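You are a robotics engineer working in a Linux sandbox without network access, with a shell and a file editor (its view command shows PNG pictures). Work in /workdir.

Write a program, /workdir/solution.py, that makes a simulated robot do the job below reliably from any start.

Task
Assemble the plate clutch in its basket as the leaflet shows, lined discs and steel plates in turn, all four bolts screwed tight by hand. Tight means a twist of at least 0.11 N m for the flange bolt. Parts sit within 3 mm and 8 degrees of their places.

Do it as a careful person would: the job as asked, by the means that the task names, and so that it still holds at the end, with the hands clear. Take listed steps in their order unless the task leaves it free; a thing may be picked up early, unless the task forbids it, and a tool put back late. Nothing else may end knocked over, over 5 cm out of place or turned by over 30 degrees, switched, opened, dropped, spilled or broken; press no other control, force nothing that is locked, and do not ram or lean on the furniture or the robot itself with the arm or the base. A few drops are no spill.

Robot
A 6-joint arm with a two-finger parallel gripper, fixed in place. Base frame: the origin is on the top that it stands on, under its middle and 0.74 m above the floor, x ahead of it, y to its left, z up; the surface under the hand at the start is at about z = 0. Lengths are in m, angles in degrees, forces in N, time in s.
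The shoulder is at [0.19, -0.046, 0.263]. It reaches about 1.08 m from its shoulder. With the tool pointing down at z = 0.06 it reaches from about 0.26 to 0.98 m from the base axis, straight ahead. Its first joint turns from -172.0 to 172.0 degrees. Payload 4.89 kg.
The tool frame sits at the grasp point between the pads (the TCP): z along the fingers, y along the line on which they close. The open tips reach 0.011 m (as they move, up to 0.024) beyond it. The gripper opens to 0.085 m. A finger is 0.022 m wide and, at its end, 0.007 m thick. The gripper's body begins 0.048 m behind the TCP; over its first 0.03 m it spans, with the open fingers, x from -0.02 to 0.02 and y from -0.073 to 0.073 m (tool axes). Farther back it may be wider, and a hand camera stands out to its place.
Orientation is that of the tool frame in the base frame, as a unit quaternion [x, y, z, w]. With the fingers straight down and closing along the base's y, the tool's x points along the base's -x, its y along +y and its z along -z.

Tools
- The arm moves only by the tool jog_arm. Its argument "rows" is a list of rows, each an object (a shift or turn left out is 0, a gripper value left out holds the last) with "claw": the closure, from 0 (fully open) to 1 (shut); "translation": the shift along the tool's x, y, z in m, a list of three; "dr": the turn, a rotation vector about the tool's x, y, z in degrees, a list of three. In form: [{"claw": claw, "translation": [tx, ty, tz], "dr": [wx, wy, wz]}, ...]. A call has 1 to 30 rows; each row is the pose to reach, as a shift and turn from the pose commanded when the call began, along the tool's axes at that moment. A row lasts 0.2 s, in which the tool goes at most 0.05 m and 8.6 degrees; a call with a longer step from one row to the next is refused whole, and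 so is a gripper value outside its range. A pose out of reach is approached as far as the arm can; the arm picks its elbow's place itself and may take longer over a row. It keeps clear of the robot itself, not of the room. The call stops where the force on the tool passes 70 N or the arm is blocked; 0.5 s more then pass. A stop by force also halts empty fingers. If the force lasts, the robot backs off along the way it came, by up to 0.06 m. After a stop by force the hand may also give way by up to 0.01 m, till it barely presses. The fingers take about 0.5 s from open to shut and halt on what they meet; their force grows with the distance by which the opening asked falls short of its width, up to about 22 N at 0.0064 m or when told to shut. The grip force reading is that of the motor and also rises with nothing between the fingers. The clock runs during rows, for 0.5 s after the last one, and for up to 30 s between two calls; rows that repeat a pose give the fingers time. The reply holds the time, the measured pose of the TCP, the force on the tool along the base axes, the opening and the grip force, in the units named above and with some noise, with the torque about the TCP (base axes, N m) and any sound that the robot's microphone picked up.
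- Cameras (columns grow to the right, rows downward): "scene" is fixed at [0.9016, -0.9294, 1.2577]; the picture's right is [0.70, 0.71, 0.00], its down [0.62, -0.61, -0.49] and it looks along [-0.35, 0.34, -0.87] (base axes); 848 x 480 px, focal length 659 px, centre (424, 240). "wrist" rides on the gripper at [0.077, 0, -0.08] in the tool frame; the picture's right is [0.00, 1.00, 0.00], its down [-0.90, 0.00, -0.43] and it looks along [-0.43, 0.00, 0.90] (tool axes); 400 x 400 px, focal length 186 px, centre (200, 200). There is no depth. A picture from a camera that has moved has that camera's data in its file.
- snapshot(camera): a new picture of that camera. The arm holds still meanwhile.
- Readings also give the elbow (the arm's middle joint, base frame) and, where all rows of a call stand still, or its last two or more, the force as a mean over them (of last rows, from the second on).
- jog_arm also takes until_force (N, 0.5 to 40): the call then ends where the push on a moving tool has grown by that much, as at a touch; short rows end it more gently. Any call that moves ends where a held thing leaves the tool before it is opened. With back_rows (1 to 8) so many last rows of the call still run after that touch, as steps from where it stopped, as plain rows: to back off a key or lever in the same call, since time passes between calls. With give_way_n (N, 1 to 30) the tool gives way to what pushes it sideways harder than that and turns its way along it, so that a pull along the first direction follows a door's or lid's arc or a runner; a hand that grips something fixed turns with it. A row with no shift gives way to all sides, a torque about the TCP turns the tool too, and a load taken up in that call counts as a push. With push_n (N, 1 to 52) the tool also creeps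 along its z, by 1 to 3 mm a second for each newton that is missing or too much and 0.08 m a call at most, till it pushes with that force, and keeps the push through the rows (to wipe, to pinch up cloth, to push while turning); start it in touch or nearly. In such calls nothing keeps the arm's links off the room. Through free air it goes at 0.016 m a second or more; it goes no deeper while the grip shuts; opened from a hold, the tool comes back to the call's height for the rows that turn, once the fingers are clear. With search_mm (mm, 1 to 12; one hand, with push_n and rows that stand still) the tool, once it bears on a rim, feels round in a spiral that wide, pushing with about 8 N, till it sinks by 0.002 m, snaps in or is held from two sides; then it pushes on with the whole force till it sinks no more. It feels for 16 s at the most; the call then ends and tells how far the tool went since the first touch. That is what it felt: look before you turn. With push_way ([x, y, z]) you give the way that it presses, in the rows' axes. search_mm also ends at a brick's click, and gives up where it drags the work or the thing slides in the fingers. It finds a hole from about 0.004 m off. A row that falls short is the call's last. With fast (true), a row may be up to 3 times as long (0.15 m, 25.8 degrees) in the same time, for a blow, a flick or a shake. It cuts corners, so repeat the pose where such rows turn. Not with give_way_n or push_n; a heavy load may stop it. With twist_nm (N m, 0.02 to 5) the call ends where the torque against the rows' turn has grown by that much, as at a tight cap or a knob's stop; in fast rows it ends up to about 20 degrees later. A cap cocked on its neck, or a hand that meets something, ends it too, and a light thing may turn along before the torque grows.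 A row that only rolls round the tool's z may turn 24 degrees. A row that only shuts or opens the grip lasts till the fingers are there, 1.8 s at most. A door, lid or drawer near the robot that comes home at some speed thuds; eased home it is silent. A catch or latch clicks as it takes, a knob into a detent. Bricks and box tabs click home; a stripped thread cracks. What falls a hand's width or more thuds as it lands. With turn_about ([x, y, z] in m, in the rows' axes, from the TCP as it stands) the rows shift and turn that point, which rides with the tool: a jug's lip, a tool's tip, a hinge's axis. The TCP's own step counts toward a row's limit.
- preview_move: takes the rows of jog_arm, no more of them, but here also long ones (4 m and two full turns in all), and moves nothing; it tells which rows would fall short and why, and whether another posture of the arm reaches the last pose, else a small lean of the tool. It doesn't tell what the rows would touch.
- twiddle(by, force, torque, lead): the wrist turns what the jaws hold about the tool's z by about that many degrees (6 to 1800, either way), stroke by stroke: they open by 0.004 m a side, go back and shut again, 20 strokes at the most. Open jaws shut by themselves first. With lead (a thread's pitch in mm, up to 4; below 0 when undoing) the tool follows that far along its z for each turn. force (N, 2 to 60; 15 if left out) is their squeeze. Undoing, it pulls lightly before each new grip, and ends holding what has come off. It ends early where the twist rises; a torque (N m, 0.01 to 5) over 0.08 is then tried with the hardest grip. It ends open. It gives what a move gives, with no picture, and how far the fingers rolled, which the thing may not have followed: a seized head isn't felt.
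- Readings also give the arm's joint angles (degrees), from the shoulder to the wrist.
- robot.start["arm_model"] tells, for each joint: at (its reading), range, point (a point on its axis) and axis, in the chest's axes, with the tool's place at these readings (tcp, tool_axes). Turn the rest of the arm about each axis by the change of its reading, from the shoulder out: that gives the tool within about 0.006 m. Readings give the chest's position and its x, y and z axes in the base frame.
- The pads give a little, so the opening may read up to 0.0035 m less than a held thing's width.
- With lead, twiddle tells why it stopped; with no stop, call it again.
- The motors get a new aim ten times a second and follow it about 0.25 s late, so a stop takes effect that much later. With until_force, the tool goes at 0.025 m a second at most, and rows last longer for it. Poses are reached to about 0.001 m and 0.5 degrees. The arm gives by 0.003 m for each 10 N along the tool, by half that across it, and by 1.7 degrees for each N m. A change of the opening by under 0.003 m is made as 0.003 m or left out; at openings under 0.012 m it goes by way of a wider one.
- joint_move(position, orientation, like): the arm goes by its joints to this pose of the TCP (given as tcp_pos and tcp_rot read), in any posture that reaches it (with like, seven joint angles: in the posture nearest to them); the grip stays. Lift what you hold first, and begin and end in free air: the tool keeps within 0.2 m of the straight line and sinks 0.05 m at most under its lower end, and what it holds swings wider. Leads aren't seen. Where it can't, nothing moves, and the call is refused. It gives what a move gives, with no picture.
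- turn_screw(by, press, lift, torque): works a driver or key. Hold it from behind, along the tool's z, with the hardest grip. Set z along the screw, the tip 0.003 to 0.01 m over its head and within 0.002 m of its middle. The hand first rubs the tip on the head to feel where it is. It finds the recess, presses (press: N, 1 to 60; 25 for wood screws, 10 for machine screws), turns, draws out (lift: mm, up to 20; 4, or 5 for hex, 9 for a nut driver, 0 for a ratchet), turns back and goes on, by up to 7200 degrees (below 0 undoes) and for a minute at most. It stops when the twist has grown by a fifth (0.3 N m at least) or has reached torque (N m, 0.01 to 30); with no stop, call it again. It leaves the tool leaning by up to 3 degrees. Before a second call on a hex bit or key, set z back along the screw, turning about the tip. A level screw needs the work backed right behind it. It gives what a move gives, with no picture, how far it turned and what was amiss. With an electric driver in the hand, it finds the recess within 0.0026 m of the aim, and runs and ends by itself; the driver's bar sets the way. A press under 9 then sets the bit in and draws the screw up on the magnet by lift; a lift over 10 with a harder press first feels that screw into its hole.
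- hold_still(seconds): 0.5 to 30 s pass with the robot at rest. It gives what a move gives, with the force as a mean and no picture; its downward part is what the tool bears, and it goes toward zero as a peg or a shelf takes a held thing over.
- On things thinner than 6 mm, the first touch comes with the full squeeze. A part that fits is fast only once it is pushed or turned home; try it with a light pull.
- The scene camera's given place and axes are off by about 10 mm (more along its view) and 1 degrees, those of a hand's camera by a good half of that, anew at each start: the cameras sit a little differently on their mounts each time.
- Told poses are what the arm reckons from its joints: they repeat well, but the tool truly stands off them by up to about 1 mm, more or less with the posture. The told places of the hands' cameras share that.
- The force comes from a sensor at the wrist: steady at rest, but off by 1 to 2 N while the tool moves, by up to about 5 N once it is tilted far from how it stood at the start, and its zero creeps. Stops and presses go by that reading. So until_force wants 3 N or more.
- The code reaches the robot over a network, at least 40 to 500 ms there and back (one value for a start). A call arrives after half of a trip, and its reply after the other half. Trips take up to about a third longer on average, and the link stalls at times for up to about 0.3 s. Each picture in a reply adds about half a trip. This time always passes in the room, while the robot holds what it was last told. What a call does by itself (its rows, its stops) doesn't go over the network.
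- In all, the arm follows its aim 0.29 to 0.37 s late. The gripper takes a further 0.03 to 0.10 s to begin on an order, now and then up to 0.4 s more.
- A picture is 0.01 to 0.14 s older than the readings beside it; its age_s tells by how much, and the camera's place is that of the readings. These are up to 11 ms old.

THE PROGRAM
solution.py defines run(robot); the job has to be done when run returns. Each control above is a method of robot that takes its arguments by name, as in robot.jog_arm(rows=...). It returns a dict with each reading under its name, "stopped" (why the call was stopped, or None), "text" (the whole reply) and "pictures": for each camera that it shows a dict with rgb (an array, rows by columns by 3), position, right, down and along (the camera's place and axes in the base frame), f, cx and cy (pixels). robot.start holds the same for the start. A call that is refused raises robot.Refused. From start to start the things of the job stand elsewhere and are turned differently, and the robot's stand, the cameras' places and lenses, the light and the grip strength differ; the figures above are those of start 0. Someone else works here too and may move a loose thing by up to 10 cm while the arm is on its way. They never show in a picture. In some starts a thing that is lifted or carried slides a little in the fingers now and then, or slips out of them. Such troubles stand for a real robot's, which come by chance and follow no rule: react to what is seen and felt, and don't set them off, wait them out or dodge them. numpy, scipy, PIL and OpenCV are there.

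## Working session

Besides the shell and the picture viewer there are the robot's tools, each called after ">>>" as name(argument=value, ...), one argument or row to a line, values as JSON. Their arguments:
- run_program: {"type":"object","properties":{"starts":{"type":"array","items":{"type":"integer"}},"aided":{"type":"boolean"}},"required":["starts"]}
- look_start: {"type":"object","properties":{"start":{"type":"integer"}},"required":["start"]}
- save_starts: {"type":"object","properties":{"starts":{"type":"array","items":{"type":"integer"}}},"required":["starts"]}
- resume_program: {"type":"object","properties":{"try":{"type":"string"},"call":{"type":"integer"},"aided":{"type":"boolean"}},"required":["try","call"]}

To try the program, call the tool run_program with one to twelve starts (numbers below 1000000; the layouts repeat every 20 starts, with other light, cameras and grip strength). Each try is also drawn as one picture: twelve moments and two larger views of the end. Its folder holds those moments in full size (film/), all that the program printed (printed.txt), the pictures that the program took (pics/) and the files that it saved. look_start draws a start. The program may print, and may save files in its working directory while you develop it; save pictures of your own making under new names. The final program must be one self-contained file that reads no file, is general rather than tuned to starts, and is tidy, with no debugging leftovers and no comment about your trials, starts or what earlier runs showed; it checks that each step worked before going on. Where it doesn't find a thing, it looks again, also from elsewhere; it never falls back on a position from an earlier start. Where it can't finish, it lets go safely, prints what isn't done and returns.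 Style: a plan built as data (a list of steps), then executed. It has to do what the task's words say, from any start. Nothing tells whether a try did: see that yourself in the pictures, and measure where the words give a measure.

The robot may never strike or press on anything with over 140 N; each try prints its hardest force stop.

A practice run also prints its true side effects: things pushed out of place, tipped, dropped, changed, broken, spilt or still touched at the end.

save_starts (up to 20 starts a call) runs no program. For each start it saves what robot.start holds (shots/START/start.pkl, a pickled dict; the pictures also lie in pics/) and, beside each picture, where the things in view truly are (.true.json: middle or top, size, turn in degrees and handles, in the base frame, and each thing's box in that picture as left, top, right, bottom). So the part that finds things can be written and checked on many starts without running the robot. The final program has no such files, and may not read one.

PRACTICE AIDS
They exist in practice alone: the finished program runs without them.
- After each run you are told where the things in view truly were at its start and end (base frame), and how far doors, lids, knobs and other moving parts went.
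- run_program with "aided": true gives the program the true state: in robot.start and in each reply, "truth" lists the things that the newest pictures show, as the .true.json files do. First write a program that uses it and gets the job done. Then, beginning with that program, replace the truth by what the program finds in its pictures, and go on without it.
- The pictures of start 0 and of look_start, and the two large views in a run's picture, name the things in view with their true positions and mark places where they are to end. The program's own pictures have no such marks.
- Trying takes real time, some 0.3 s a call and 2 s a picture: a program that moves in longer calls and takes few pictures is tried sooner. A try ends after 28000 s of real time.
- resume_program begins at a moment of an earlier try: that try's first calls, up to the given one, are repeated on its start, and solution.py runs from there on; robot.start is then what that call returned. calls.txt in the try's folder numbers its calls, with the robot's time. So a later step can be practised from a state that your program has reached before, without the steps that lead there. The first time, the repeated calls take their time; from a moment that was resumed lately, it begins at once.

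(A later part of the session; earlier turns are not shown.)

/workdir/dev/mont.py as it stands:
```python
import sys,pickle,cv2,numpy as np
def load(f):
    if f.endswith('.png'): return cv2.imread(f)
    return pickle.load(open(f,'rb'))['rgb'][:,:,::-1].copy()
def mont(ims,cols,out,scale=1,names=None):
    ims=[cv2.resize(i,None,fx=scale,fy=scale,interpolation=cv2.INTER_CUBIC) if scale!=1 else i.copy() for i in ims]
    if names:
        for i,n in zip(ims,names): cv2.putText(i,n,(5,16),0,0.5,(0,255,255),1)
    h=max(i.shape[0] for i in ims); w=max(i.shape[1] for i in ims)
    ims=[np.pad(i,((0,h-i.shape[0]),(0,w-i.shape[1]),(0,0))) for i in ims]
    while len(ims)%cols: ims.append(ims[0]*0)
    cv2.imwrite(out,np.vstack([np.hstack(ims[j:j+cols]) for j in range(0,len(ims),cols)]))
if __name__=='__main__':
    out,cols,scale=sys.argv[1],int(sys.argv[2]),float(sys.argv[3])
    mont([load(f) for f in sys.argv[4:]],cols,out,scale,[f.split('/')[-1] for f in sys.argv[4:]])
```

>>> run_program(
  starts=[200,201,202,203,206,208],
)

```text
start 200: the program ran to its end; ended at 991 s after 543 calls; force stops 0; side effects: none; picture: runs/045_start200/film.png
truly, at the start (base frame, m): centre washer middle [0.547, -0.33, 0.021], turned 90.0 degrees; splined centre middle [0.517, -0.435, 0.032], turned 90.0 degrees; lined disc middle [0.337, -0.576, 0.026], turned 90.0 degrees; toothed steel plate middle [0.337, -0.154, 0.025], turned 90.0 degrees; lined disc middle [0.337, -0.72, 0.026], turned 90.0 degrees; toothed steel plate middle [0.337, -0.01, 0.025], turned 90.0 degrees; lined disc middle [0.507, -0.576, 0.026], turned 90.0 degrees; toothed steel plate middle [0.507, -0.154, 0.025], turned 90.0 degrees; lined disc middle [0.507, -0.72, 0.026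], turned 90.0 degrees; push piece middle [0.591, -0.274, 0.03], turned -41.0 degrees; spring cover middle [0.507, -0.01, 0.027], turned 90.0 degrees; blue spring middle [0.424, -0.475, 0.027], turned 90.0 degrees; blue spring middle [0.376, -0.475, 0.027], turned 90.0 degrees; blue spring middle [0.328, -0.475, 0.027], turned 90.0 degrees; blue spring middle [0.262, -0.474, 0.027], turned -6.0 degrees; flange bolt middle [0.466, -0.286, 0.022], turned -96.0 degrees
truly, at the end (base frame, m): lined disc middle [0.347, -0.365, 0.067], turned 44.0 degrees; push piece middle [0.347, -0.365, 0.073], turned -42.0 degrees; spring cover middle [0.348, -0.365, 0.073], turned 90.0 degrees; flange bolt middle [0.328, -0.384, 0.088], turned -42.0 degrees; flange bolt middle [0.366, -0.384, 0.088], turned 66.0 degrees; flange bolt middle [0.328, -0.345, 0.088], turned 98.0 degrees; flange bolt middle [0.367, -0.346, 0.088], turned 67.0 degrees; plate clutch leaflet middle [0.112, -0.443, 0.133], turned 88.0 degrees; basket on its holder middle [0.347, -0.365, 0.046], turned 90.0 degrees; plate clutch board middle [0.422, -0.365, 0.014], turned 90.0 degrees
A bolt is tightened with 0.16 N m.
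A bolt is tightened with 0.18 N m.
A bolt is tightened with 0.15 N m.
A bolt is tightened with 0.17 N m.
LEFT [] time 991.1

start 201: the program ran to its end; ended at 1301 s after 647 calls; force stops 0; side effects: none; picture: runs/045_start201/film.png
truly, at the start (base frame, m): centre washer middle [0.497, -0.38, 0.021], turned 90.0 degrees; splined centre middle [0.467, -0.485, 0.032], turned 90.0 degrees; lined disc middle [0.287, -0.626, 0.026], turned 90.0 degrees; toothed steel plate middle [0.287, -0.204, 0.025], turned 90.0 degrees; lined disc middle [0.287, -0.77, 0.026], turned 90.0 degrees; toothed steel plate middle [0.287, -0.06, 0.025], turned 90.0 degrees; lined disc middle [0.457, -0.626, 0.026], turned 90.0 degrees; toothed steel plate middle [0.457, -0.204, 0.025], turned 90.0 degrees; lined disc middle [0.457, -0.77, 0.026], turned 90.0 degrees; push piece middle [0.445, -0.341, 0.03], turned 142.0 degrees; spring cover middle [0.457, -0.06, 0.027], turned 90.0 degrees; blue spring middle [0.374, -0.525, 0.027], turned 90.0 degrees; blue spring middle [0.316, -0.534, 0.027], turned -163.0 degrees; blue spring middle [0.278, -0.525, 0.027], turned 90.0 degrees; blue spring middle [0.238, -0.537, 0.027], turned 143.0 degrees; flange bolt middle [0.399, -0.343, 0.022], turned -62.0 degrees
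truly, at the end (base frame, m): lined disc middle [0.296, -0.415, 0.067], turned 89.0 degrees; push piece middle [0.296, -0.415, 0.073], turned 142.0 degrees; spring cover middle [0.296, -0.415, 0.073], turned 89.0 degrees; flange bolt middle [0.276, -0.434, 0.088], turned -75.0 degrees; flange bolt middle [0.315, -0.396, 0.088], turned 42.0 degrees; flange bolt middle [0.277, -0.395, 0.088], turned -2.0 degrees; flange bolt middle [0.314, -0.435, 0.088], turned -79.0 degrees; plate clutch leaflet middle [0.049, -0.483, 0.133], turned 93.0 degrees; basket on its holder middle [0.296, -0.415, 0.046], turned 90.0 degrees; plate clutch board middle [0.371, -0.415, 0.014], turned 90.0 degrees
flange bolt 1: the flange bolt did not go in
A bolt is tightened with 0.40 N m.
A bolt is tightened with 0.41 N m.
A bolt is tightened with 0.40 N m.
A bolt is tightened with 0.40 N m.
LEFT [] time 1300.5

start 202: the program ran to its end; ended at 1097 s after 609 calls; force stops 0; side effects: none; picture: runs/045_start202/film.png
truly, at the start (base frame, m): centre washer middle [0.497, -0.38, 0.021], turned 90.0 degrees; splined centre middle [0.467, -0.485, 0.032], turned 90.0 degrees; lined disc middle [0.287, -0.626, 0.026], turned 90.0 degrees; toothed steel plate middle [0.287, -0.204, 0.025], turned 90.0 degrees; lined disc middle [0.287, -0.77, 0.026], turned 90.0 degrees; toothed steel plate middle [0.287, -0.06, 0.025], turned 90.0 degrees; lined disc middle [0.457, -0.626, 0.026], turned 90.0 degrees; toothed steel plate middle [0.457, -0.204, 0.025], turned 90.0 degrees; lined disc middle [0.457, -0.77, 0.026], turned 90.0 degrees; push piece middle [0.448, -0.365, 0.03], turned 19.0 degrees; spring cover middle [0.457, -0.06, 0.027], turned 90.0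 degrees; blue spring middle [0.374, -0.525, 0.027], turned 90.0 degrees; blue spring middle [0.326, -0.525, 0.027], turned 90.0 degrees; blue spring middle [0.278, -0.525, 0.027], turned 90.0 degrees; blue spring middle [0.23, -0.525, 0.027], turned 90.0 degrees; flange bolt middle [0.439, -0.307, 0.022], turned -168.0 degrees
truly, at the end (base frame, m): lined disc middle [0.297, -0.415, 0.067], turned 45.0 degrees; push piece middle [0.297, -0.415, 0.073], turned 108.0 degrees; spring cover middle [0.297, -0.415, 0.073], turned 90.0 degrees; flange bolt middle [0.316, -0.396, 0.088], turned -84.0 degrees; flange bolt middle [0.316, -0.434, 0.088], turned -68.0 degrees; flange bolt middle [0.278, -0.396, 0.088], turned 91.0 degrees; flange bolt middle [0.278, -0.434, 0.088], turned 52.0 degrees; plate clutch leaflet middle [0.05, -0.474, 0.133], turned 85.0 degrees; basket on its holder middle [0.297, -0.415, 0.046], turned 90.0 degrees; plate clutch board middle [0.372, -0.415, 0.014], turned 90.0 degrees
A bolt is tightened with 0.30 N m.
A bolt is tightened with 0.29 N m.
A bolt is tightened with 0.30 N m.
A bolt is tightened with 0.31 N m.
LEFT [] time 1097.0

start 203: the program ran to its end; ended at 105 s after 63 calls; force stops 0; side effects: none; picture: runs/045_start203/film.png
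truly, at the start (base frame, m): centre washer middle [0.497, -0.38, 0.021], turned 90.0 degrees; splined centre middle [0.467, -0.485, 0.032], turned 90.0 degrees; lined disc middle [0.287, -0.626, 0.026], turned 90.0 degrees; toothed steel plate middle [0.287, -0.204, 0.025], turned 90.0 degrees; lined disc middle [0.287, -0.77, 0.026], turned 90.0 degrees; toothed steel plate middle [0.287, -0.06, 0.025], turned 90.0 degrees; lined disc middle [0.457, -0.626, 0.026], turned 90.0 degrees; toothed steel plate middle [0.457, -0.204, 0.025], turned 90.0 degrees; lined disc middle [0.457, -0.77, 0.026], turned 90.0 degrees; push piece middle [0.45, -0.323, 0.03], turned -86.0 degrees; spring cover middle [0.457, -0.06, 0.027], turned 90.0 degrees; blue spring middle [0.374, -0.525, 0.027], turned 90.0 degrees; blue spring middle [0.414, -0.346, 0.027], turned 90.0 degrees; blue spring middle [0.278, -0.525, 0.027], turned 90.0 degrees; blue spring middle [0.341, -0.533, 0.027], turned -45.0 degrees; flange bolt middle [0.403, -0.381, 0.022], turned 26.0 degrees
truly, at the end (base frame, m): centre washer middle [0.499, -0.38, 0.021], turned 90.0 degrees; splined centre middle [0.467, -0.485, 0.032], turned 90.0 degrees; lined disc middle [0.287, -0.626, 0.026], turned 90.0 degrees; toothed steel plate middle [0.287, -0.204, 0.025], turned 90.0 degrees; lined disc middle [0.287, -0.77, 0.026], turned 90.0 degrees; toothed steel plate middle [0.287, -0.06, 0.025], turned 90.0 degrees; lined disc middle [0.457, -0.626, 0.026], turned 90.0 degrees; toothed steel plate middle [0.457, -0.204, 0.025], turned 90.0 degrees; lined disc middle [0.457, -0.77, 0.026], turned 90.0 degrees; push piece middle [0.45, -0.323, 0.03], turned -86.0 degrees; spring cover middle [0.457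, -0.06, 0.027], turned 90.0 degrees; blue spring middle [0.374, -0.525, 0.027], turned 90.0 degrees; blue spring middle [0.414, -0.346, 0.027], turned 90.0 degrees; blue spring middle [0.278, -0.525, 0.027], turned 90.0 degrees; blue spring middle [0.341, -0.533, 0.027], turned -45.0 degrees; flange bolt middle [0.402, -0.376, 0.022], turned 83.0 degrees
centre washer: the centre washer did not go in
centre washer: the centre washer did not go in
centre washer: there is no room to lay the centre washer down
centre washer: there is no room to lay the centre washer down
centre washer: there is no room to lay the centre washer down
centre washer: there is no room to lay the centre washer down
centre washer: there is no room to lay the centre washer down
centre washer: there is no room to lay the centre washer down
centre washer: there is no room to lay the centre washer down
centre washer: there is no room to lay the centre washer down
LEFT ['centre washer'] time 104.5

start 206: the program ran to its end; ended at 1194 s after 622 calls; force stops 0; side effects: none; picture: runs/045_start206/film.png
truly, at the start (base frame, m): centre washer middle [0.497, -0.38, 0.021], turned 90.0 degrees; splined centre middle [0.467, -0.485, 0.032], turned 90.0 degrees; lined disc middle [0.287, -0.626, 0.026], turned 90.0 degrees; toothed steel plate middle [0.287, -0.204, 0.025], turned 90.0 degrees; lined disc middle [0.287, -0.77, 0.026], turned 90.0 degrees; toothed steel plate middle [0.287, -0.06, 0.025], turned 90.0 degrees; lined disc middle [0.457, -0.626, 0.026], turned 90.0 degrees; toothed steel plate middle [0.457, -0.204, 0.025], turned 90.0 degrees; lined disc middle [0.457, -0.77, 0.026], turned 90.0 degrees; push piece middle [0.44, -0.332, 0.03], turned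 60.0 degrees; spring cover middle [0.521, 0.005, 0.027], turned 91.0 degrees; blue spring middle [0.374, -0.525, 0.027], turned 90.0 degrees; blue spring middle [0.322, -0.538, 0.027], turned -71.0 degrees; blue spring middle [0.278, -0.525, 0.027], turned 90.0 degrees; blue spring middle [0.23, -0.525, 0.027], turned 90.0 degrees; flange bolt middle [0.439, -0.395, 0.022], turned -118.0 degrees
truly, at the end (base frame, m): lined disc middle [0.297, -0.415, 0.067], turned 90.0 degrees; push piece middle [0.297, -0.414, 0.073], turned 17.0 degrees; spring cover middle [0.297, -0.415, 0.073], turned 89.0 degrees; flange bolt middle [0.316, -0.434, 0.088], turned -136.0 degrees; flange bolt middle [0.278, -0.433, 0.088], turned -59.0 degrees; flange bolt middle [0.278, -0.395, 0.088], turned 22.0 degrees; flange bolt middle [0.317, -0.396, 0.088], turned 49.0 degrees; basket on its holder middle [0.297, -0.415, 0.046], turned 90.0 degrees; plate clutch leaflet middle [0.041, -0.459, 0.133], turned 89.0 degrees; plate clutch board middle [0.372, -0.415, 0.014], turned 90.0 degrees
push piece: the push piece is not where it was seen
A bolt is tightened with 0.34 N m.
A bolt is tightened with 0.32 N m.
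A bolt is tightened with 0.30 N m.
A bolt is tightened with 0.29 N m.
LEFT [] time 1193.7

start 208: the program ran to its end; ended at 1033 s after 608 calls; force stops 0; side effects: none; picture: runs/045_start208/film.png
truly, at the start (base frame, m): centre washer middle [0.547, -0.38, 0.021], turned 90.0 degrees; splined centre middle [0.547, -0.478, 0.032], turned 180.0 degrees; lined disc middle [0.337, -0.626, 0.026], turned 90.0 degrees; toothed steel plate middle [0.337, -0.204, 0.025], turned 90.0 degrees; lined disc middle [0.337, -0.77, 0.026], turned 90.0 degrees; toothed steel plate middle [0.337, -0.06, 0.025], turned 90.0 degrees; lined disc middle [0.507, -0.626, 0.026], turned 90.0 degrees; toothed steel plate middle [0.507, -0.204, 0.025], turned 90.0 degrees; lined disc middle [0.507, -0.77, 0.026], turned 90.0 degrees; push piece middle [0.585, -0.331, 0.03], turned 62.0 degrees; spring cover middle [0.507, -0.06, 0.027], turned 90.0 degrees; blue spring middle [0.424, -0.525, 0.027], turned 90.0 degrees; blue spring middle [0.476, -0.35, 0.027], turned -51.0 degrees; blue spring middle [0.328, -0.525, 0.027], turned 90.0 degrees; blue spring middle [0.28, -0.525, 0.027], turned 90.0 degrees; flange bolt middle [0.458, -0.392, 0.022], turned 74.0 degrees
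truly, at the end (base frame, m): lined disc middle [0.347, -0.416, 0.067], turned 45.0 degrees; push piece middle [0.347, -0.415, 0.073], turned 63.0 degrees; spring cover middle [0.347, -0.416, 0.073], turned 90.0 degrees; flange bolt middle [0.327, -0.435, 0.088], turned -50.0 degrees; flange bolt middle [0.328, -0.396, 0.088], turned 89.0 degrees; flange bolt middle [0.365, -0.435, 0.088], turned -91.0 degrees; flange bolt middle [0.366, -0.397, 0.088], turned -171.0 degrees; basket on its holder middle [0.347, -0.415, 0.046], turned 90.0 degrees; plate clutch leaflet middle [0.112, -0.502, 0.133], turned 91.0 degrees; plate clutch board middle [0.422, -0.415, 0.014], turned 90.0 degrees
A bolt is tightened with 0.21 N m.
A bolt is tightened with 0.19 N m.
A bolt is tightened with 0.21 N m.
flange bolt 4: the part slipped out of the fingers
A bolt is tightened with 0.21 N m.
LEFT [] time 1032.6
```

```bash
cd /workdir; grep -v SNAP runs/045_start203/log.txt | cut -c1-250 | sed -n '14,90p'
```

```text
15 t25 7 [ 248.3 -514.7  190.3] s-0 l0 j96 F [-0.1, -0.2, -0.1] Tz -0.02 w85.3 g0
17 t28 7 [ 250.  -314.7  190.5] s-0 l0 j100 F [-0.8, 0.0, -0.4] Tz -0.02 w85.3 g0
19 t30 7 [ 287.4 -135.6  190.3] s-0 l0 j119 F [-0.5, -0.1, 0.0] Tz -0.02 w85.3 g0
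21 t32 5 [ 422.4 -115.9  189.3] s-0 l0 j142 F [-0.1, -0.5, -0.4] Tz 0.0 w85.3 g0
23 t34 7 [ 419.4 -316.5  190.3] s-0 l0 j123 F [-0.3, 0.1, 0.1] Tz -0.03 w85.3 g0
25 t36 7 [ 419.1 -515.7  190.2] s-0 l0 j113 F [-0.4, 0.1, -0.1] Tz -0.05 w85.3 g0
27 t39 7 [ 418.2 -715.5  189.8] s-0 l0 j107 F [-0.1, -0.1, 0.0] Tz -0.04 w85.3 g0
# things d disc [286, -769, 26, 0, 0] 0.68 | d disc [286, -626, 26, 0, 0] 0.76 | d disc [457, -626, 26, 0, 0] 0.77 | d disc [456, -770, 26, 0, 0] 0.74 |  plate [287, -59, 25, 0, 0] 0.72 |  plate [456, -204, 25, 0, 0] 0.77 |  plate [286, -203, 25, 0, 
29 preview every row is in reach
# take centre washer [ 497.2 -380.    21.    -0.4    0.     0. ] awk 0.0 side 0 tilt 0 room 10.0
30 t51 14 [ 497.3 -380.1   72.5] s0 l0 j125 F [-0.4, 0.3, 0.0] Tz -0.02 w47.2 g0
# confirm [ 496.4 -380.    21.    -0.4    0.     0. ] 
32 t52 1 [ 495.9 -380.1   72.6] s0 l0 j126 F [-0.4, 0.0, 0.2] Tz -0.03 w47.2 g0
33 t54 8 until=4.0 [ 496.1 -380.    36.8] s0 l0 j126 F [-0.1, -0.2, 0.5] Tz -0.01 w47.2 g0
34 t56 2 [ 496.1 -380.    37. ] s0 l0 j126 F [-0.4, -0.4, 0.6] Tz -0.01 w38.0 g30
35 t58 6 [ 496.6 -379.2  165.4] s0 l0 j126 F [-0.2, -0.4, -0.6] Tz -0.07 w38.0 g30
# insert centre washer [   0.4    0.    16.     0.5    0.2 -180. ]
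36 preview every row is in reach
37 t60 9 [ 296.  -414.   139.3] s1 l1 j103 F [-0.5, 0.3, 0.3] Tz -0.02 w38.0 g30
# held [ 2.  -0.2  1.8 -0.  -0.2  0.3] 
39 t62 1 [ 294.6 -415.5  139. ] s1 l1 j103 F [-0.1, -0.1, 0.4] Tz -0.02 w38.0 g30
40 t64 11 until=3.0 [ 294.5 -414.7   85.9] s1 l1 j103 F [-0.4, 0.0, 0.1] Tz 0.0 w38.0 g30
41 t66 13 until=3.5 [ 294.5 -414.9   84.6] s1 l1 j103 F [0.0, 0.0, -0.2] Tz -0.01 w38.0 g30 stopped in row 3: the force on the tool changed by as much as was aske
42 t72 5 push_=5.0 searc=3 [ 294.4 -414.7   78.4] s1 l0 j102 F [-1.0, -0.3, 0.6] Tz 0.0 w38.0 g30 the tool went since the first touch: [-0.0001, 0.0001, -0.005] stopped in row 5: it sank and bears again, or is held from two sides; 
PRINT centre washer: the centre washer did not go in
43 t73 4 [ 294.6 -414.4  165. ] s1 l0 j102 F [-0.2, -0.1, -0.5] Tz -0.03 w38.0 g30
# insert centre washer [   2.4    0.3   14.2    0.5    0.5 -179.7]
44 preview every row is in reach
45 t75 5 [ 294.4 -414.8  136.4] s1 l0 j103 F [-0.4, -0.5, 0.1] Tz -0.02 w38.0 g29
# held [0. 0. 0. 0. 0. 0.] 
47 t78 11 until=3.0 [ 294.3 -414.7   86.1] s1 l0 j103 F [-0.5, -0.1, 0.0] Tz -0.02 w38.0 g30
48 t81 12 until=3.5 [ 294.6 -415.    78.7] s1 l0 j103 F [0.9, -0.3, 0.0] Tz -0.02 w38.0 g30 stopped in row 9: the force on the tool changed by as much as was aske
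49 t85 5 push_=5.0 searc=3 [ 294.9 -414.9   78.4] s0 l1 j104 F [-1.1, 0.1, 1.2] Tz -0.02 w38.0 g30 the tool went since the first touch: [0.0004, 0.0001, 0.0] stopped in row 5: it sank and bears again, or is held from two sides; 
PRINT centre washer: the centre washer did not go in
50 t86 4 [ 295.  -414.3  164.7] s0 l1 j104 F [-0.3, 0.0, -0.2] Tz -0.06 w38.0 g30
# lay down
PRINT centre washer: there is no room to lay the centre washer down
51 t87 1 [ 295.1 -414.5  164.5] s0 l1 j104 F [-0.2, -0.5, -0.7] Tz -0.05 w38.0 g30
# lay down
PRINT centre washer: there is no room to lay the centre washer down
52 t88 1 [ 295.1 -414.5  164.5] s0 l1 j104 F [-0.2, -0.7, -0.4] Tz -0.05 w38.0 g30
# lay down
PRINT centre washer: there is no room to lay the centre washer down
53 t89 1 [ 295.1 -414.5  164.6] s0 l1 j104 F [-0.4, -0.3, -0.3] Tz -0.05 w38.0 g29
# lay down
PRINT centre washer: there is no room to lay the centre washer down
54 t90 1 [ 295.1 -414.5  164.6] s0 l1 j104 F [-0.2, -0.5, -0.3] Tz -0.05 w38.0 g30
# lay down
PRINT centre washer: there is no room to lay the centre washer down
55 t91 1 [ 295.1 -414.5  164.6] s0 l1 j104 F [-0.7, -0.1, -0.5] Tz -0.05 w38.0 g30
# lay down
PRINT centre washer: there is no room to lay the centre washer down
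56 t92 1 [ 295.1 -414.5  164.6] s0 l1 j104 F [-0.2, -0.3, -0.8] Tz -0.06 w38.0 g30
# lay down
PRINT centre washer: there is no room to lay the centre washer down
57 t93 1 [ 295.1 -414.5  164.6] s0 l1 j104 F [-0.4, -0.1, -0.3] Tz -0.05 w38.0 g30
# lay down
PRINT centre washer: there is no room to lay the centre washer down
58 t94 1 [ 295.1 -414.5  164.6] s0 l1 j104 F [-0.2, -0.2, -0.4] Tz -0.05 w38.0 g30
59 t95 1 [ 295.1 -414.5  164.6] s0 l1 j104 F [-0.1, -0.1, -0.3] Tz -0.05 w38.0 g30
# lay down
# abandon
60 t98 11 [ 496.  -380.2   72.2] s0 l0 j126 F [-0.2, 0.0, 0.6] Tz -0.01 w38.0 g30
61 t100 8 until=3.0 [ 496.9 -380.    46.6] s0 l0 j126 F [-0.4, -0.6, -0.2] Tz -0.02 w38.0 g30 stopped in row 8: the force on the tool changed by as much as was aske
62 t102 2 [ 496.8 -380.    46.6] s0 l0 j126 F [-0.4, -0.4, 0.0] Tz -0.02 w48.8 g0
63 t104 11 [ 496.  -379.4  300. ] s0 l0 j126 F [-0.6, -0.2, -0.6] Tz -0.03 w48.8 g0
PRINT LEFT ['centre washer'] time 104.5
```

```bash
cd /workdir && cat src/e_bench.py
```

```text
# ---------------------------------------------------------------- what lies where

MAP = np.arange(-0.6, 0.6, 0.003)       # the grid round the basket that the bench is mapped on
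PATTERNS = [(Flat('grooves', marks=(around(37, line((0.05, 0, 0), (0.056, 0, 0), 1)),)), (DISC,)),
            (Flat('rim', marks=(arc(0.06, 0.0)[::2],)), (PLATE, COVER, CENTRE)),
            (Flat('rim', marks=(arc(0.019, 0.0)[::2],)), (WASHER,))]
PLAIN_TO_SEE = 0.62                     # the score of a flat part that truly lies as it was fitted


@dataclass(eq=False)
class Thing:
    """A loose part, where it was last seen and how surely."""
    part: object
    pose: np.ndarray
    sureness: float = 1.0

    @property
    def axis(self):
        return axes_of(self.pose).apply(UP)

    @property
    def upright(self):
        return self.axis[Z] > 0.9

    @property
    def lowest(self):
        flat = isinstance(self.part, Flat)
        return self.pose[Z] - (self.part.height / 2 if flat else self.part.drop(self.pose[PITCH]))

    def solids(self):
        part, slope = self.part, np.hypot(*self.axis[:2])

        def step(point, radius, bore=0.0):
            middle = placed(point, self.pose)
            return cylinder(middle, radius, middle[Z] + radius * slope, bore)

        if isinstance(part, Turned):
            return [step(along * UP, radius) for *ends, radius in part.steps for along in np.linspace(*ends, 3)]
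        posts = [step(POST_CIRCLE * heading(angle) + 0.0205 * UP, 0.0047) for angle in POST_BEARINGS if part is CENTRE]
        return posts + [step(top * UP, outer, inner)
                        for inner, outer, top in part.profile or ((part.bore, part.radius, part.height / 2),)]

    def paint(self, mask, view, floor=0.0):
        """Fills the pixels that it covers in this view, as far as it stands over the floor."""
        def fill(image, points, value):
            points = np.maximum(placed(points, self.pose), [-np.inf, -np.inf, floor])
            corners = np.rint(view.project(points)).clip(-3000, 3000).astype(np.int32)
            cv2.fillConvexPoly(image, cv2.convexHull(corners), value)

        own = np.zeros_like(mask)
        if isinstance(self.part, Turned):
            for rims in self.part.rims:
                fill(own, rims, 1)
        else:
            low = -self.part.height / 2
            fill(own, np.vstack([self.part.edges, arc(self.part.radius, low)])[:, :3], 1)
            if self.part.bore:
                fill(own, arc(self.part.bore - 0.001, 0.0)[:, :3], 0)
        mask |= cv2.dilate(own, disc(2))


def nearest(views, point, count=3):
    """The views that show the point best."""
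    return sorted(views, key=lambda view: (not view.shows(point), np.linalg.norm(view.position - point[:3])
                                           + apart(view.position, point)))[:count]


def judged(part, pose, views):
    """A flat thing and how surely the views show it. Where its edges are not telling enough, its colour counts."""
    sureness = float(score(part, pose, views)[0])
    if part is WASHER:
        face = placed(arc(0.015, 0.0)[:, :3], pose)
        sureness *= float(np.max([sample(view.colours['grey'], view.project(face)) for view in views], axis=0).mean())
    elif part in (DISC, PLATE, PLATE.outline):
        red, green, _ = np.median(sample(views[0].rgb, views[0].project(placed(arc(0.053, 0.0)[:, :3], pose))), axis=0)
        sureness *= (red > 1.09 * green) == (part is DISC)
    return Thing(part, pose, sureness)


def surest(things):
    return max(things, key=lambda thing: thing.sureness)


def freedoms(pose):
    """What is left open about a small part's pose: one that stands has only its place."""
    return (X, Y, Z, YAW, PITCH) if 20 < pose[PITCH] < 160 else (X, Y)


class Bench:
    """The board with its fittings, the loose parts on and round it, and whatever stands behind it."""

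    def __init__(self, basket):
        self.basket, self.things, self.top, self.walls = basket, [], None, None
        self.ledges, self.fittings = self.on_board(LEDGES), self.on_board(FITTINGS)
        self.loose, self.home = dict(KIT), []

    def on_board(self, solids):
        solids = np.array(solids)
        solids[:, :3] = placed(solids[:, :3], self.basket)
        solids[:, YAW] += self.basket[YAW]
        return solids

    def fix(self, thing):
        """Notes a part that is home as one more thing to keep clear of."""
        self.fittings = np.vstack([self.fittings, thing.solids()])
        if isinstance(thing.part, Flat):
            self.ledges = np.vstack([self.ledges, thing.solids()])
        self.home.append(thing)
        self.loose[thing.part] -= 1
        self.things = [other for other in self.things if self.loose[other.part]]

    def floor(self, point):
        """The height of the surface at this point."""
        return float(np.max(self.ledges[:, Z] * (beside(point[:3], self.ledges) < 0)))

    @property
    def fill(self):
        """The height up to which the basket is filled."""
        return self.floor(placed([0.048, 0, 0], self.basket))

    def floors(self, point):
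        """The heights of the surfaces that a thing at about this point may rest on."""
        return {self.floor(point[:3] + radius * heading(angle)) for radius in (0, 0.008) for angle in range(0, 360, 45)}

    def under(self, thing):
        """The height of the surface that bears the thing."""
        if isinstance(thing.part, Flat) and self.in_basket(thing.pose):
            return self.fill
        return max(self.floor(thing.pose), min(self.floors(thing.pose), key=lambda floor: abs(floor - thing.lowest)))

    def in_basket(self, point):
        return apart(point, self.basket) < 0.068

    def has_fallen(self, thing):
        """Whether a small part lies on its side, or the washer anywhere but on its ridge."""
        if thing.part is WASHER:
            return apart(thing.pose, placed(RIDGE[:3], self.basket)) > 0.01
        return isinstance(thing.part, Turned) and not thing.upright

    def solids(self, floor, *without):
        """Everything that stands higher than the floor, but for these things."""
        solids = np.vstack([self.ledges[:1], self.fittings, self.walls]
                           + [thing.solids() for thing in self.things if thing not in without])
        return solids[solids[:, Z] > floor + 0.0005]

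    def map_table(self, views):
        """Maps the open top, and what stands behind the board as steps that rise from where the top ends."""
        points = placed(box(MAP, MAP, (0.0,)), self.basket).reshape(len(MAP), len(MAP), 3)
        green = np.max([sample(view.colours['green'] * view.clear, view.project(points)) for view in views], axis=0)
        top = (green > 0.5) | (beside(points, self.ledges[:1])[..., 0] < 0.003)
        top = cv2.morphologyEx(top.astype(np.uint8), cv2.MORPH_OPEN, disc(1))
        top = cv2.morphologyEx(top, cv2.MORPH_CLOSE, disc(9))
        self.top = cv2.erode(top, disc(1))
        behind = np.flatnonzero(MAP < 0)[::-1]
        ends = MAP[behind[top[behind].argmin(axis=0)]]
        self.walls = self.on_board([solid(x - 0.012 * k - 0.05, y, 0.05, 0.01, 0.008 + 0.02 * k)
                                    for x, y in zip(ends[::6], MAP[::6]) if abs(y) < 0.44 for k in range(15)])

    def on_top(self, points):
        """Whether these points lie over the open top, outside the basket."""
        local = Frame.of(self.basket).inv().apply(points[..., :3])
        cells = np.rint((local[..., :2] - MAP[0]) / (MAP[1] - MAP[0])).clip(0, len(MAP) - 1).astype(int)
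        return (self.top[cells[..., X], cells[..., Y]] > 0) & (np.hypot(local[..., X], local[..., Y]) > 0.068)

    def refresh(self, views, middle=None, radius=np.inf):
        """Replaces what is known within the radius of the middle by what these views show there."""
        middle = self.basket if middle is None else middle

        def within(points):
            return (np.linalg.norm(points[..., :2] - middle[:2], axis=-1) < radius) & self.on_top(points)

        self.things = [thing for thing in self.things
                       if apart(thing.pose, middle) > radius or self.in_basket(thing.pose)]
        self.find_flat(views, within)
        for colour, parts in (('blue', (SPRING,)), ('grey', (BOLT, PUSH_PIECE))):
            self.find_small([part for part in parts if self.loose[part]], colour,
                            {view: self.hidden(view, colour) for view in views}, within, BOARD_TOP)

    def missing(self, part):
        """Whether a loose part of this kind is not plainly accounted for."""
        return sum(thing.part is part and thing.sureness > PLAIN_TO_SEE for thing in self.things) < self.loose[part]

    def find_flat(self, views, within):
        """Looks for patterns that are the same at any turn and tries the parts that show them, level ones first."""
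        grid = placed(box(MAP, MAP, (0.0,)), self.basket)
        grid = grid[within(grid)]
        for fitter, (pattern, parts), z in product((self.fit_level, self.fit_leaning), PATTERNS, (0.0235, 0.015)):
            if not any(map(self.missing, parts)):
                continue
            peaks = pattern_scores(pattern, views, grid + z * UP)
            for _ in range(3 + sum(self.loose[part] for part in parts)):
                for thing in self.things:
                    if thing.part in parts and thing.sureness > PLAIN_TO_SEE:
                        peaks[np.linalg.norm(grid[:, :2] - thing.pose[:2], axis=1) < thing.part.radius] = 0
                wanted = list(filter(self.missing, parts))
                if not wanted or peaks.max(initial=0) < 0.25:
                    break
                point = grid[peaks.argmax()] + z * UP
                near = nearest(views, point, 2)
                self.note(surest(judged(part, fitter(part, point - part.circles[0][1] * UP, near), near)
                                 for part in wanted))
                peaks[np.linalg.norm(grid[:, :2] - point[:2], axis=1) < 0.012] = 0

    def note(self, found):
        """Adds a flat thing that is borne out, unless one that takes up the same room fits as well."""
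        rivals = [thing for thing in self.things if isinstance(thing.part, Flat)
                  and apart(thing.pose, found.pose) < min(thing.part.radius, found.part.radius)
                  and (thing.part is WASHER) == (found.part is WASHER)]
        if found.sureness > max([0.48] + [rival.sureness + 0.04 for rival in rivals]):
            self.things = [thing for thing in self.things if thing not in rivals] + [found]

    def fit_level(self, part, point, views):
        pose = scan(part, np.array([*point, self.basket[YAW], 0, 0]), views, 0.006 if part is DISC else 0.004, 0.002,
                    part.turns(part.period / 2, 3.0 if part in RINGS else 5.0), (-0.003, 0.0, 0.003))[0]
        level = self.rested(part, fit(part, pose, views, (X, Y, Z) + part.turning, (3.0, 1.5)), views)
        return plainer(part, level, fit(part, pose, views, (X, Y, Z, PITCH, ROLL) + part.turning, (4, 3, 1.5)), views)

    @staticmethod
    def fit_leaning(part, point, views):
        return fit_slanted(part, point, views, 0.008, np.arange(-0.008, 0.021, 0.004))

    @staticmethod
    def rested(part, pose, views):
        """The pose of a level flat part, set exactly on the surface that it seems to lie on."""
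        heights = part.height / 2 + np.array([0.0, BOARD_TOP, RIDGE[Z] if part is WASHER else STAND_TOP, BASKET_FLOOR])
        height = heights[np.argmin(abs(heights - pose[Z]))]
        if abs(height - pose[Z]) > 0.004:
            return pose
        return fit(part, [pose[X], pose[Y], height, pose[YAW], 0, 0], views, (X, Y) + part.turning, (2.0, 1.5))

    def find_astray(self, part, views):
        """Looks for a part that lies in or on the basket but is not home."""
        floor = self.fill
        if isinstance(part, Flat):
            heights = np.arange(floor + 0.001, 0.09, 0.004) - part.circles[0][1]
            pose = fit_slanted(part, self.basket, views, 0.044 if part is WASHER else 0.016, heights)
            if part is WASHER and Frame.of(pose).tilt < 8:
                pose = self.rested(part, pose, views)
            thing = judged(part, pose, views)
            if thing.sureness > (0.2 if part in RINGS else 0.48) and pose[Z] > floor - 0.003:
                self.things.append(thing)
        elif part in (SPRING, BOLT):
            hidden = {view: np.zeros(view.clear.shape, np.uint8) for view in views}
            for view, thing in product(views, [thing for thing in self.home if thing.part is part]):
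                thing.paint(hidden[view], view, floor)
            self.find_small([part], 'blue' if part is SPRING else 'zinc', hidden, self.in_basket, floor)

    def hidden(self, view, colour, without=None):
        """1 where the view cannot tell whether a small part of this colour is there."""
        mask = view.bulk.copy()
        for thing in self.things:
            if isinstance(thing.part, Flat):
                thing.paint(mask, view)
        if colour == 'blue':
            mask[cv2.dilate(view.colours['blue'], disc(1)) > 0.3] = 0
        for thing in self.things + [Thing(WHOLE_CLUTCH, self.basket)]:
            if isinstance(thing.part, Turned) and thing is not without:
                thing.paint(mask, view)
        return mask

    def find_small(self, parts, colour, hidden, within, level):
        """Explains the blobs of a colour one by one, those seen from straight above first. `hidden` is by view."""
        views, tried = list(hidden), []
        while parts:
            blobs = [(view, pixel, point) for view in views
                     for pixel, point in self.blobs(view, colour, hidden[view], level)
                     if within(point) and all(apart(point, other) > 0.012 for other in tried)
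                     and apart(point, view.position) < 0.8 * view.position[Z]]
            if not blobs:
                break
            view, pixel, point = min(blobs, key=lambda blob: apart(blob[2], blob[0].position) / blob[0].position[Z])
            tried.append(point)
            patches = [Patch(other, point, colour, hidden[other]) for other in nearest(views, point)]
            thing = self.try_small(parts, view, pixel, patches, level)
            known = any(apart(thing.pose, other.pose) < 0.008 for other in self.things if other.part in parts)
            if thing.sureness > 0.5 and not known and (self.on_top(thing.pose) or within(thing.pose)):
                self.things.append(thing)
                for other in views:
                    thing.paint(hidden[other], other)

    @staticmethod
    def blobs(view, colour, hidden, level):
        """The pixels and rough places of the patches of this colour that are as big as a small part."""
        mask = ((view.colours[colour] * view.clear > 0.6) & (hidden == 0)).astype(np.uint8)
        _, _, boxes, middles = cv2.connectedComponentsWithStats(cv2.morphologyEx(mask, cv2.MORPH_OPEN, disc(1)))
        points = view.ground(middles, level + 0.01)
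        depths = (points - view.position) @ view.axes[:, 2]
        areas = boxes[:, cv2.CC_STAT_AREA] * (depths / view.picture['f']) ** 2
        whole = ((boxes[:, :2] > 5) & (boxes[:, :2] + boxes[:, 2:4] < np.subtract(mask.shape[::-1], 5))).all(axis=1)
        keep = (areas > 7e-5) & (areas < 1.5e-3) & (depths > 0) & whole
        return zip(middles[keep], points[keep])

    def confirm(self, thing, view):
        """The pose of a thing, refined in a view from close by; None if it is not there any more."""
        part, pose = thing.part, thing.pose
        if isinstance(part, Flat):
            pose = scan(part, pose, [view], 0.002, 0.001, part.turns(4, 1))[0]
            pose = fit(part, pose, [view], (X, Y) + part.turning, (2.0, 1.5))
            return pose if score(part, pose, [view])[0] > 0.45 else None
        patch, floor = Patch(view, pose, part.colour, self.hidden(view, part.colour, thing)), self.under(thing)
        if patch.in_sight(part, pose, floor) < 0.5:
            return pose
        pose = fit_silhouette(part, pose, [patch], floor, (X, Y))[0]
        if likeness(part, pose, [patch], floor) < 0.5 or apart(pose, thing.pose) > (0.003 if thing.upright else 0.004):
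            return None
        return pose if thing.upright else thing.pose       # the end of one that lies mirrors the board in this view

    def try_small(self, parts, view, pixel, patches, level):
        """The small part and pose, at about this level, that explain the blob at this pixel best."""
        shade = np.clip(np.mean([patch.shade() for patch in patches]) + 0.03, -0.3, 0.3)
        floors = self.floors(view.ground(pixel, level - 0.004)) | self.floors(view.ground(pixel, level + 0.012))
        floors.add(min(*floors, level))
        guesses = []
        for part in parts:
            for pitch, floor in product(part.pitches, floors):
                yaws = range(0, 360, 20) if 0 < pitch < 180 else (0,)
                height = floor + part.drop(pitch)
                guesses.append((part, floor, [np.array([0, 0, height, yaw, pitch, 0]) for yaw in yaws]))
            for socket in placed(np.reshape(SOCKETS.get(part, []), (-1, 3)), self.basket):
                if apart(socket, view.ground(pixel, socket[Z] + 0.008)) < 0.008:
                    guesses.append((part, self.floor(socket), [np.array([0, 0, socket[Z], 0, 0, 0])]))
        rough = []
        for part, floor, poses in guesses:
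            for pose in poses:
                centroid = placed([0, 0, part.centroid], pose)
                pose[:2] = (view.ground(pixel, centroid[Z]) - centroid)[:2]
            costs = [sum((patch.misfit(part, pose, floor) ** 2).sum() for patch in patches) for pose in poses]
            rough.append((min(costs) * np.exp(-1.5 * shade * part.shade), part, floor, poses[np.argmin(costs)]))
        fine = [(*fit_silhouette(part, pose, patches, floor, freedoms(pose)), part, floor)
                for _, part, floor, pose in sorted(rough, key=lambda guess: guess[0])[:4]]
        pose, _, part, floor = min(fine, key=lambda guess: guess[1] * np.exp(-1.5 * shade * guess[2].shade))
        return Thing(part, pose, likeness(part, pose, patches, floor))
```

```bash
cd /workdir && cat dev/lib.py; grep '# things' runs/045_start203/log.txt; sed -n 1,200p src/c_see.py
```

```text
import sys,glob,pickle,json,os
sys.path.insert(0,'/workdir/dev')
from mont import mont
for _f in sorted(glob.glob('/workdir/src/[a-y]_*.py')): exec(compile(open(_f).read(),_f,'exec'))
def L(f): return pickle.load(open(f,'rb'))
def V(f,mount=(0,)*6,white=(1,1,1)):
    c=L(f) if isinstance(f,str) else f
    hand=(Frame(np.array(c['tcp_pos']),Rot.from_quat(c['tcp_rot'])),c['width']) if c.get('tcp_pos') is not None and c['rgb'].shape[1]==400 else None
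    return View(c,hand,mount,white)
def draw(v,items,scale=3,crop=None,mask=False):
    im=cv2.resize(np.asarray(v.picture['rgb'])[:,:,::-1].copy(),None,fx=scale,fy=scale,interpolation=cv2.INTER_CUBIC)
    if mask:
        m=cv2.resize(v.clear,None,fx=scale,fy=scale); cs,_=cv2.findContours((m>0.5).astype(np.uint8),cv2.RETR_LIST,1); cv2.drawContours(im,cs,-1,(0,255,255),1)
    allp=[]
    for part,pose in items:
        px=v.project(placed(part.edges[:,:3] if isinstance(part,Flat) else part.rims.reshape(-1,3),np.array(pose,float))); allp.append(px)
        for p in px:
            if abs(p).max()<2000: cv2.circle(im,tuple(np.rint(((p+0.5)*scale-0.5)*16).astype(int)),14,(0,0,255),-1,cv2.LINE_AA,4)
    if crop:
        c=(np.vstack(allp).min(0)+np.vstack(allp).max(0))/2*scale; im=cv2.getRectSubPix(im,(crop,crop),(float(round(c[0]))-.5,float(round(c[1]))-.5))
    return im
def truth(s): return json.load(open(f'/workdir/shots/{s%20}/pics/000_scene.true.json'))['things']
np.set_printoptions(suppress=True,linewidth=200,precision=4)
RUNS=sorted(glob.glob('/workdir/runs/02[01]_start1??'))
def RV(d,n,I=None):
    I=I or L(d+'/info.pkl'); return V(d+f'/p{n:03d}.pkl',I['mount'],I['white'])
def survey_views(d):
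    I=L(d+'/info.pkl'); ns=[int(f[-7:-4]) for f in sorted(glob.glob(d+'/p[0-9]*.pkl'))]
    return I,[RV(d,n,I) for n in ns if I['n0']<n<=I['n1']]
class FakeRobot:
    def __init__(s,b):
        f=Frame.tool([b[0],b[1],0.165],0); j1=bearing(f.place-COLUMN)-np.degrees(np.arcsin(0.133/apart(f.place,COLUMN)))
        s.start=dict(tcp_pos=f.place,tcp_rot=f.axes.as_quat(),width=0.05); s.start['joint angles']=[0]*6+[wrap(j1+180)]
    def preview_move(s,rows): return dict(text='')
PARTS=[WASHER, CENTRE, DISC, PLATE, COVER, PUSH_PIECE, SPRING, BOLT]
def job_of(f):
    d=L(f); j=Job(FakeRobot(d['basket'])); b=j.bench=Bench(d['basket']); j.eyes.mount,j.eyes.white=d['mount'],d['white']
    b.top,b.walls=d['top'],np.array([np.append(w,-1.0)[:8] for w in d['walls']]); b.things=[Thing(PARTS[k],p,s) for k,p,s in d['things']]; j.centre=d['centre']
    if 'ledges' in d: b.ledges,b.fittings,b.loose=d['ledges'],d['fittings'],dict(zip(PARTS,d['loose']))
    return j
def views(d,lo,hi):
    S=L(f'runs/{d}/state01.pkl'); return [V(f,S['mount'],S['white']) for f in sorted(glob.glob(f'runs/{d}/p[0-9]*.pkl')) if lo<=int(f[-7:-4])<=hi]
def show(v,p,sc=3,n=330): return draw(v,[(Flat('x',((0.0001,0.0),)),np.array([*p[:3],0,0,0]))],sc,n)
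def P(p): return None if p is None else (np.array(p)*[1e3,1e3,1e3,1,1,1][:len(p)]).round(1).tolist()
# things d disc [286, -769, 26, 0, 0] 0.68 | d disc [286, -626, 26, 0, 0] 0.76 | d disc [457, -626, 26, 0, 0] 0.77 | d disc [456, -770, 26, 0, 0] 0.74 |  plate [287, -59, 25, 0, 0] 0.72 |  plate [456, -204, 25, 0, 0] 0.77 |  plate [286, -203, 25, 0, 0] 0.77 |  cover [457, -60, 27, 0, 0] 0.79 | centre [467, -485, 32, -1, 0] 0.66 | washer [497, -380, 21, 0, 0] 0.90 | spring [341, -533, 27, 0, 0] 0.75 | spring [279, -524, 27, 0, 0] 0.66 | spring [374, -525, 27, 0, 0] 0.74 | spring [415, -346, 27, 0, 0] 0.78 | e bolt [345, -304, 26, 0, 0] 0.81 | e bolt [297, -304, 26, 0, 0] 0.81 |  piece [449, -323, 30, 0, 0] 0.61 | e bolt [403, -381, 21, 25, 106] 0.69 | e bolt [166, -284, 7, 44, 67] 0.80
# ---------------------------------------------------------------- pictures

def sample(image, pixels):
    """The image's values at these pixels (an array of any shape that ends in column, row)."""
    grid = np.asarray(pixels, np.float32).reshape(-1, pixels.shape[-2], 2)
    values = cv2.remap(image, grid, None, cv2.INTER_LINEAR, borderMode=cv2.BORDER_CONSTANT)
    return values.reshape(pixels.shape[:-1] + image.shape[2:])


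def disc(radius):
    return cv2.getStructuringElement(cv2.MORPH_ELLIPSE, (2 * round(radius) + 1,) * 2)


def slopes(image):
    return (cv2.Scharr(image, cv2.CV_32F, 1, 0, scale=1 / 32), cv2.Scharr(image, cv2.CV_32F, 0, 1, scale=1 / 32))


def edge_field(image, faint):
    """Per pixel: cosine and sine of twice the direction across the edge there, fading out on faint edges."""
    du, dv = slopes(image)
    uu, vv, uv = (du * du).sum(-1), (dv * dv).sum(-1), (du * dv).sum(-1)
    return np.dstack([uu - vv, 2 * uv]) / (uu + vv + faint ** 2)[..., None]


class View:
    """A picture and its camera. `mount` corrects the camera's told place and turn, `white` its colour cast."""

    def __init__(self, picture, hand=None, mount=(0.0,) * 6, white=(1.0, 1.0, 1.0)):
        self.picture, self.hand = picture, hand
        self.rgb = np.asarray(picture['rgb'], np.float32) / np.asarray(white, np.float32)
        self.remount(mount)

    def remount(self, mount):
        told = Rot.from_matrix(np.column_stack([self.picture[key] for key in ('right', 'down', 'along')]))
        self.position = np.asarray(self.picture['position']) + told.apply(np.array(mount[:3]))
        self.axes = (told * Rot.from_rotvec(np.array(mount[3:]))).as_matrix()

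    def project(self, points):
        seen = (points - self.position) @ self.axes
        centre = np.array([self.picture['cx'], self.picture['cy']]) - 0.5
        return seen[..., :2] / np.maximum(seen[..., 2:], 0.005) * self.picture['f'] + centre

    def ground(self, pixels, z):
        """The points at height z that these pixels show."""
        flat = (np.asarray(pixels, float) + 0.5 - [self.picture['cx'], self.picture['cy']]) / self.picture['f']
        rays = np.concatenate([flat, np.ones_like(flat[..., :1])], axis=-1) @ self.axes.T
        return self.position + rays * (z - self.position[Z]) / rays[..., 2:]

    def trace(self, edges, pose):
        """The pixels of a part's edge points and the unit normals there."""
        pixels = self.project(placed(edges[:, :3], pose))
        way = self.project(placed(edges[:, :3] + 1e-4 * edges[:, 3:], pose)) - pixels
        return pixels, way[:, ::-1] * [1, -1] / (np.linalg.norm(way, axis=1, keepdims=True) + 1e-12)

    @cached_property
    def clear(self):
        """1 where the picture shows the room, 0 on the gripper and the border."""
        mask = np.pad(np.ones(np.subtract(self.rgb.shape[:2], 6), np.float32), 3)
        if self.hand is not None:
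            tool, width = self.hand
            for hull in gripper_hulls(width):
                corners = np.rint(self.project(tool.apply(hull))).astype(np.int32)
                cv2.fillConvexPoly(mask, cv2.convexHull(corners), 0.0)
        return cv2.erode(mask, np.ones((3, 3), np.uint8))

    @cached_property
    def tones(self):
        """Brightness and two colour differences on a logarithmic scale, so that shade matters little."""
        red, green, blue = np.moveaxis(np.log(cv2.GaussianBlur(self.rgb, (0, 0), 0.6) + 20), -1, 0)
        return np.dstack([(red + green + blue) / 3, red - blue, green - (red + blue) / 2])

    @cached_property
    def tone_slopes(self):
        return slopes(self.tones)

    @cached_property
    def edges(self):
        return edge_field(self.tones, 0.02)

    @cached_property
    def colours(self):
        """How surely each pixel is grey metal, zinc (a trace greener than the clutch), blue, green, or bare ground."""
        red, green, blue = np.moveaxis(cv2.GaussianBlur(self.rgb, (0, 0), 0.6), -1, 0)
        total = red + green + blue + 30
        warm, leafy = (red - blue) / total, (green - (red + blue) / 2) / total
        tint = np.hypot(np.where(warm > 0, warm, 0.6 * warm), 1.8 * leafy)
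        paint = cv2.morphologyEx(np.clip((-warm - 0.04 - np.maximum(leafy, 0)) / 0.15, 0, 1), cv2.MORPH_CLOSE, disc(2))
        wood = np.minimum((warm - 0.05) / 0.05, (0.06 - abs(leafy)) / 0.02)
        table = np.clip((leafy - 0.02) / 0.03, 0, 1) * (green > red)
        metal = np.clip((0.115 - tint) / 0.08, 0, 1) * (1 - cv2.dilate(paint, disc(3)))
        zinc = np.clip((cv2.GaussianBlur(self.tones[..., 2], (0, 0), 1.3) - 0.003) / 0.011, 0, 1)
        return dict(grey=metal, zinc=zinc * cv2.erode(metal, disc(1)), blue=paint, green=table,
                    bare=np.clip(np.maximum(wood, table), 0, 1))

    @cached_property
    def bulk(self):
        """1 on and next to whatever is too big to be a small part."""
        size = 0.0135 * self.picture['f'] / self.position[Z]
        filled = ((self.colours['bare'] < 0.5) & (self.colours['blue'] < 0.3)).astype(np.uint8)
        return cv2.dilate(cv2.morphologyEx(filled, cv2.MORPH_OPEN, disc(size)), disc(2))

    def shows(self, point):
        return bool(sample(self.clear, self.project(np.reshape(point[:3], (1, 3))))[0] > 0.99)

    def brightness(self, edges, pose):
        return sample(self.tones[..., 0], self.project(placed(edges[:, :3], pose)))

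    def agreement(self, part, pose, shifts):
        """For each shift of the pose: how well each edge point is borne out, and whether it is in sight."""
        normals = self.trace(part.edges, pose)[1]
        pixels = self.project(placed(part.edges[:, :3], pose) + shifts[:, None])
        double = np.column_stack([normals[:, 0] ** 2 - normals[:, 1] ** 2, 2 * normals[:, 0] * normals[:, 1]])
        return (sample(self.edges, pixels) * double).sum(-1), sample(self.clear, pixels) > 0.99

    def match(self, part, pose, reach):
        """The edge points in sight, with the nearby strong edge of the picture, its normal and a weight."""
        pixels, normals = self.trace(part.edges, pose)
        steps = np.arange(-reach, reach + 0.01, 0.125)
        probes = pixels[:, None] + steps[:, None] * normals[:, None]
        du, dv = (sample(slope, probes) for slope in self.tone_slopes)
        strength = np.linalg.norm(du * normals[:, None, :1] + dv * normals[:, None, 1:], axis=-1)
        strength = cv2.GaussianBlur(strength, (17, 1), 3.0)
        peaks = (strength[:, 1:-1] >= strength[:, :-2]) & (strength[:, 1:-1] > strength[:, 2:])
        best = 1 + np.argmax(peaks * strength[:, 1:-1] * np.exp(-(steps[1:-1] / reach) ** 2), axis=1)
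        rows = np.arange(len(pixels))
        keep = peaks.any(axis=1) & (sample(self.clear, probes).min(axis=1) > 0.99)
        weights = strength[rows, best] / np.hypot(strength[rows, best], 0.04)
        return part.edges[keep, :3], probes[rows, best][keep], normals[keep], weights[keep]


def score(part, pose, views, shifts=np.zeros((1, 3))):
    """How well the views bear a flat part out (about 0 not at all, 1 fully), for each shift of the pose."""
    results = [view.agreement(part, pose, shifts) for view in views]
    total = sum((good * seen).sum(axis=1) for good, seen in results)
    return total / np.maximum(sum(seen.sum(axis=1) for _, seen in results), 0.5 * len(part.edges))


def pattern_scores(pattern, views, points):
    """How well the views that look down on each of these points show the pattern there."""
    total, count = np.zeros(len(points)), np.zeros(len(points))
    for view in views:
        near = np.flatnonzero(np.linalg.norm(points[:, :2] - view.position[:2], axis=1) < 0.7 * view.position[Z])
        if len(near):
            under = np.array([*view.position[:2], 0, 0, 0, 0])
            good, seen = view.agreement(pattern, under, points[near] - under[:3])
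            total[near] += (good * seen).sum(axis=1)
            count[near] += seen.sum(axis=1)
    return total / np.maximum(count, 0.8 * len(pattern.edges))


def misfit(marks, views, pose):
    """Weighted distances in pixels between a part's edge points and the edges that they were matched with."""
    return np.concatenate([((view.project(placed(points, pose)) - pixels) * normals).sum(axis=1) * weights
                           for view, (points, pixels, normals, weights) in zip(views, marks)])


def fit(part, pose, views, free, reaches=(3.0, 2.0, 1.5)):
    """Refines the entries `free` of the pose until the part's edges lie on those in the views."""
    pose, free = np.array(pose, float), list(free)
    units = np.array([0.001, 0.001, 0.001, 1.0, 1.0, 1.0])[free]
    for reach in reaches:
        marks = [view.match(part, pose, reach) for view in views]

        def moved(change):
            result = pose.copy()
            result[free] += change * units
            return result

        pose = moved(least_squares(lambda change: np.append(misfit(marks, views, moved(change)), 0.1 * change),
                                   np.zeros(len(free)), loss='cauchy', f_scale=reach / 4, ftol=1e-4, max_nfev=12).x)
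    return pose


def scan(part, pose, views, span, step, yaws=(0.0,), heights=(0.0,)):
    """The best pose on a grid round the given one, and its score."""
    ticks = np.arange(-span, span + step / 2, step)
    shifts = box(ticks, ticks, heights)
    best = (-np.inf, pose)
    for yaw in yaws:
        turned = pose + [0, 0, 0, yaw, 0, 0]
        scores = score(part, turned, views, shifts)
        if scores.max() > best[0]:
            best = (scores.max(), turned + [*shifts[scores.argmax()], 0, 0, 0])
    return best[1], float(best[0])


def fit_slanted(part, pose, views, span, heights):
    """The best pose of a flat part round the given one, at any slant: its circles are fitted first, then its turn."""
    def merit(guess):
        return score(part, guess, views)[0]

    def refined(guess):
        frame = Frame.of(fit(part.outline, guess, views, (X, Y, Z, PITCH, ROLL), (4.0, 3.0, 1.5)))
        turns = [(frame * Frame.of([0, 0, 0, turn, 0, 0])).pose for turn in part.turns(part.period / 2, 1.5)]
        return fit(part, max(turns, key=merit), views, (X, Y, Z, PITCH, ROLL) + part.turning, (2.0, 1.5))

    slants = np.linspace(-1, 1, 5) * (36.0 if part is WASHER else 20.0)
    rough = [scan(part.outline, np.array([*pose[:3], 0, *slant]), views, span, 0.002, heights=heights)
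             for slant in product(slants, slants)]
    return max((refined(guess) for guess, _ in sorted(rough, key=lambda found: -found[1])[:3]), key=merit)
```

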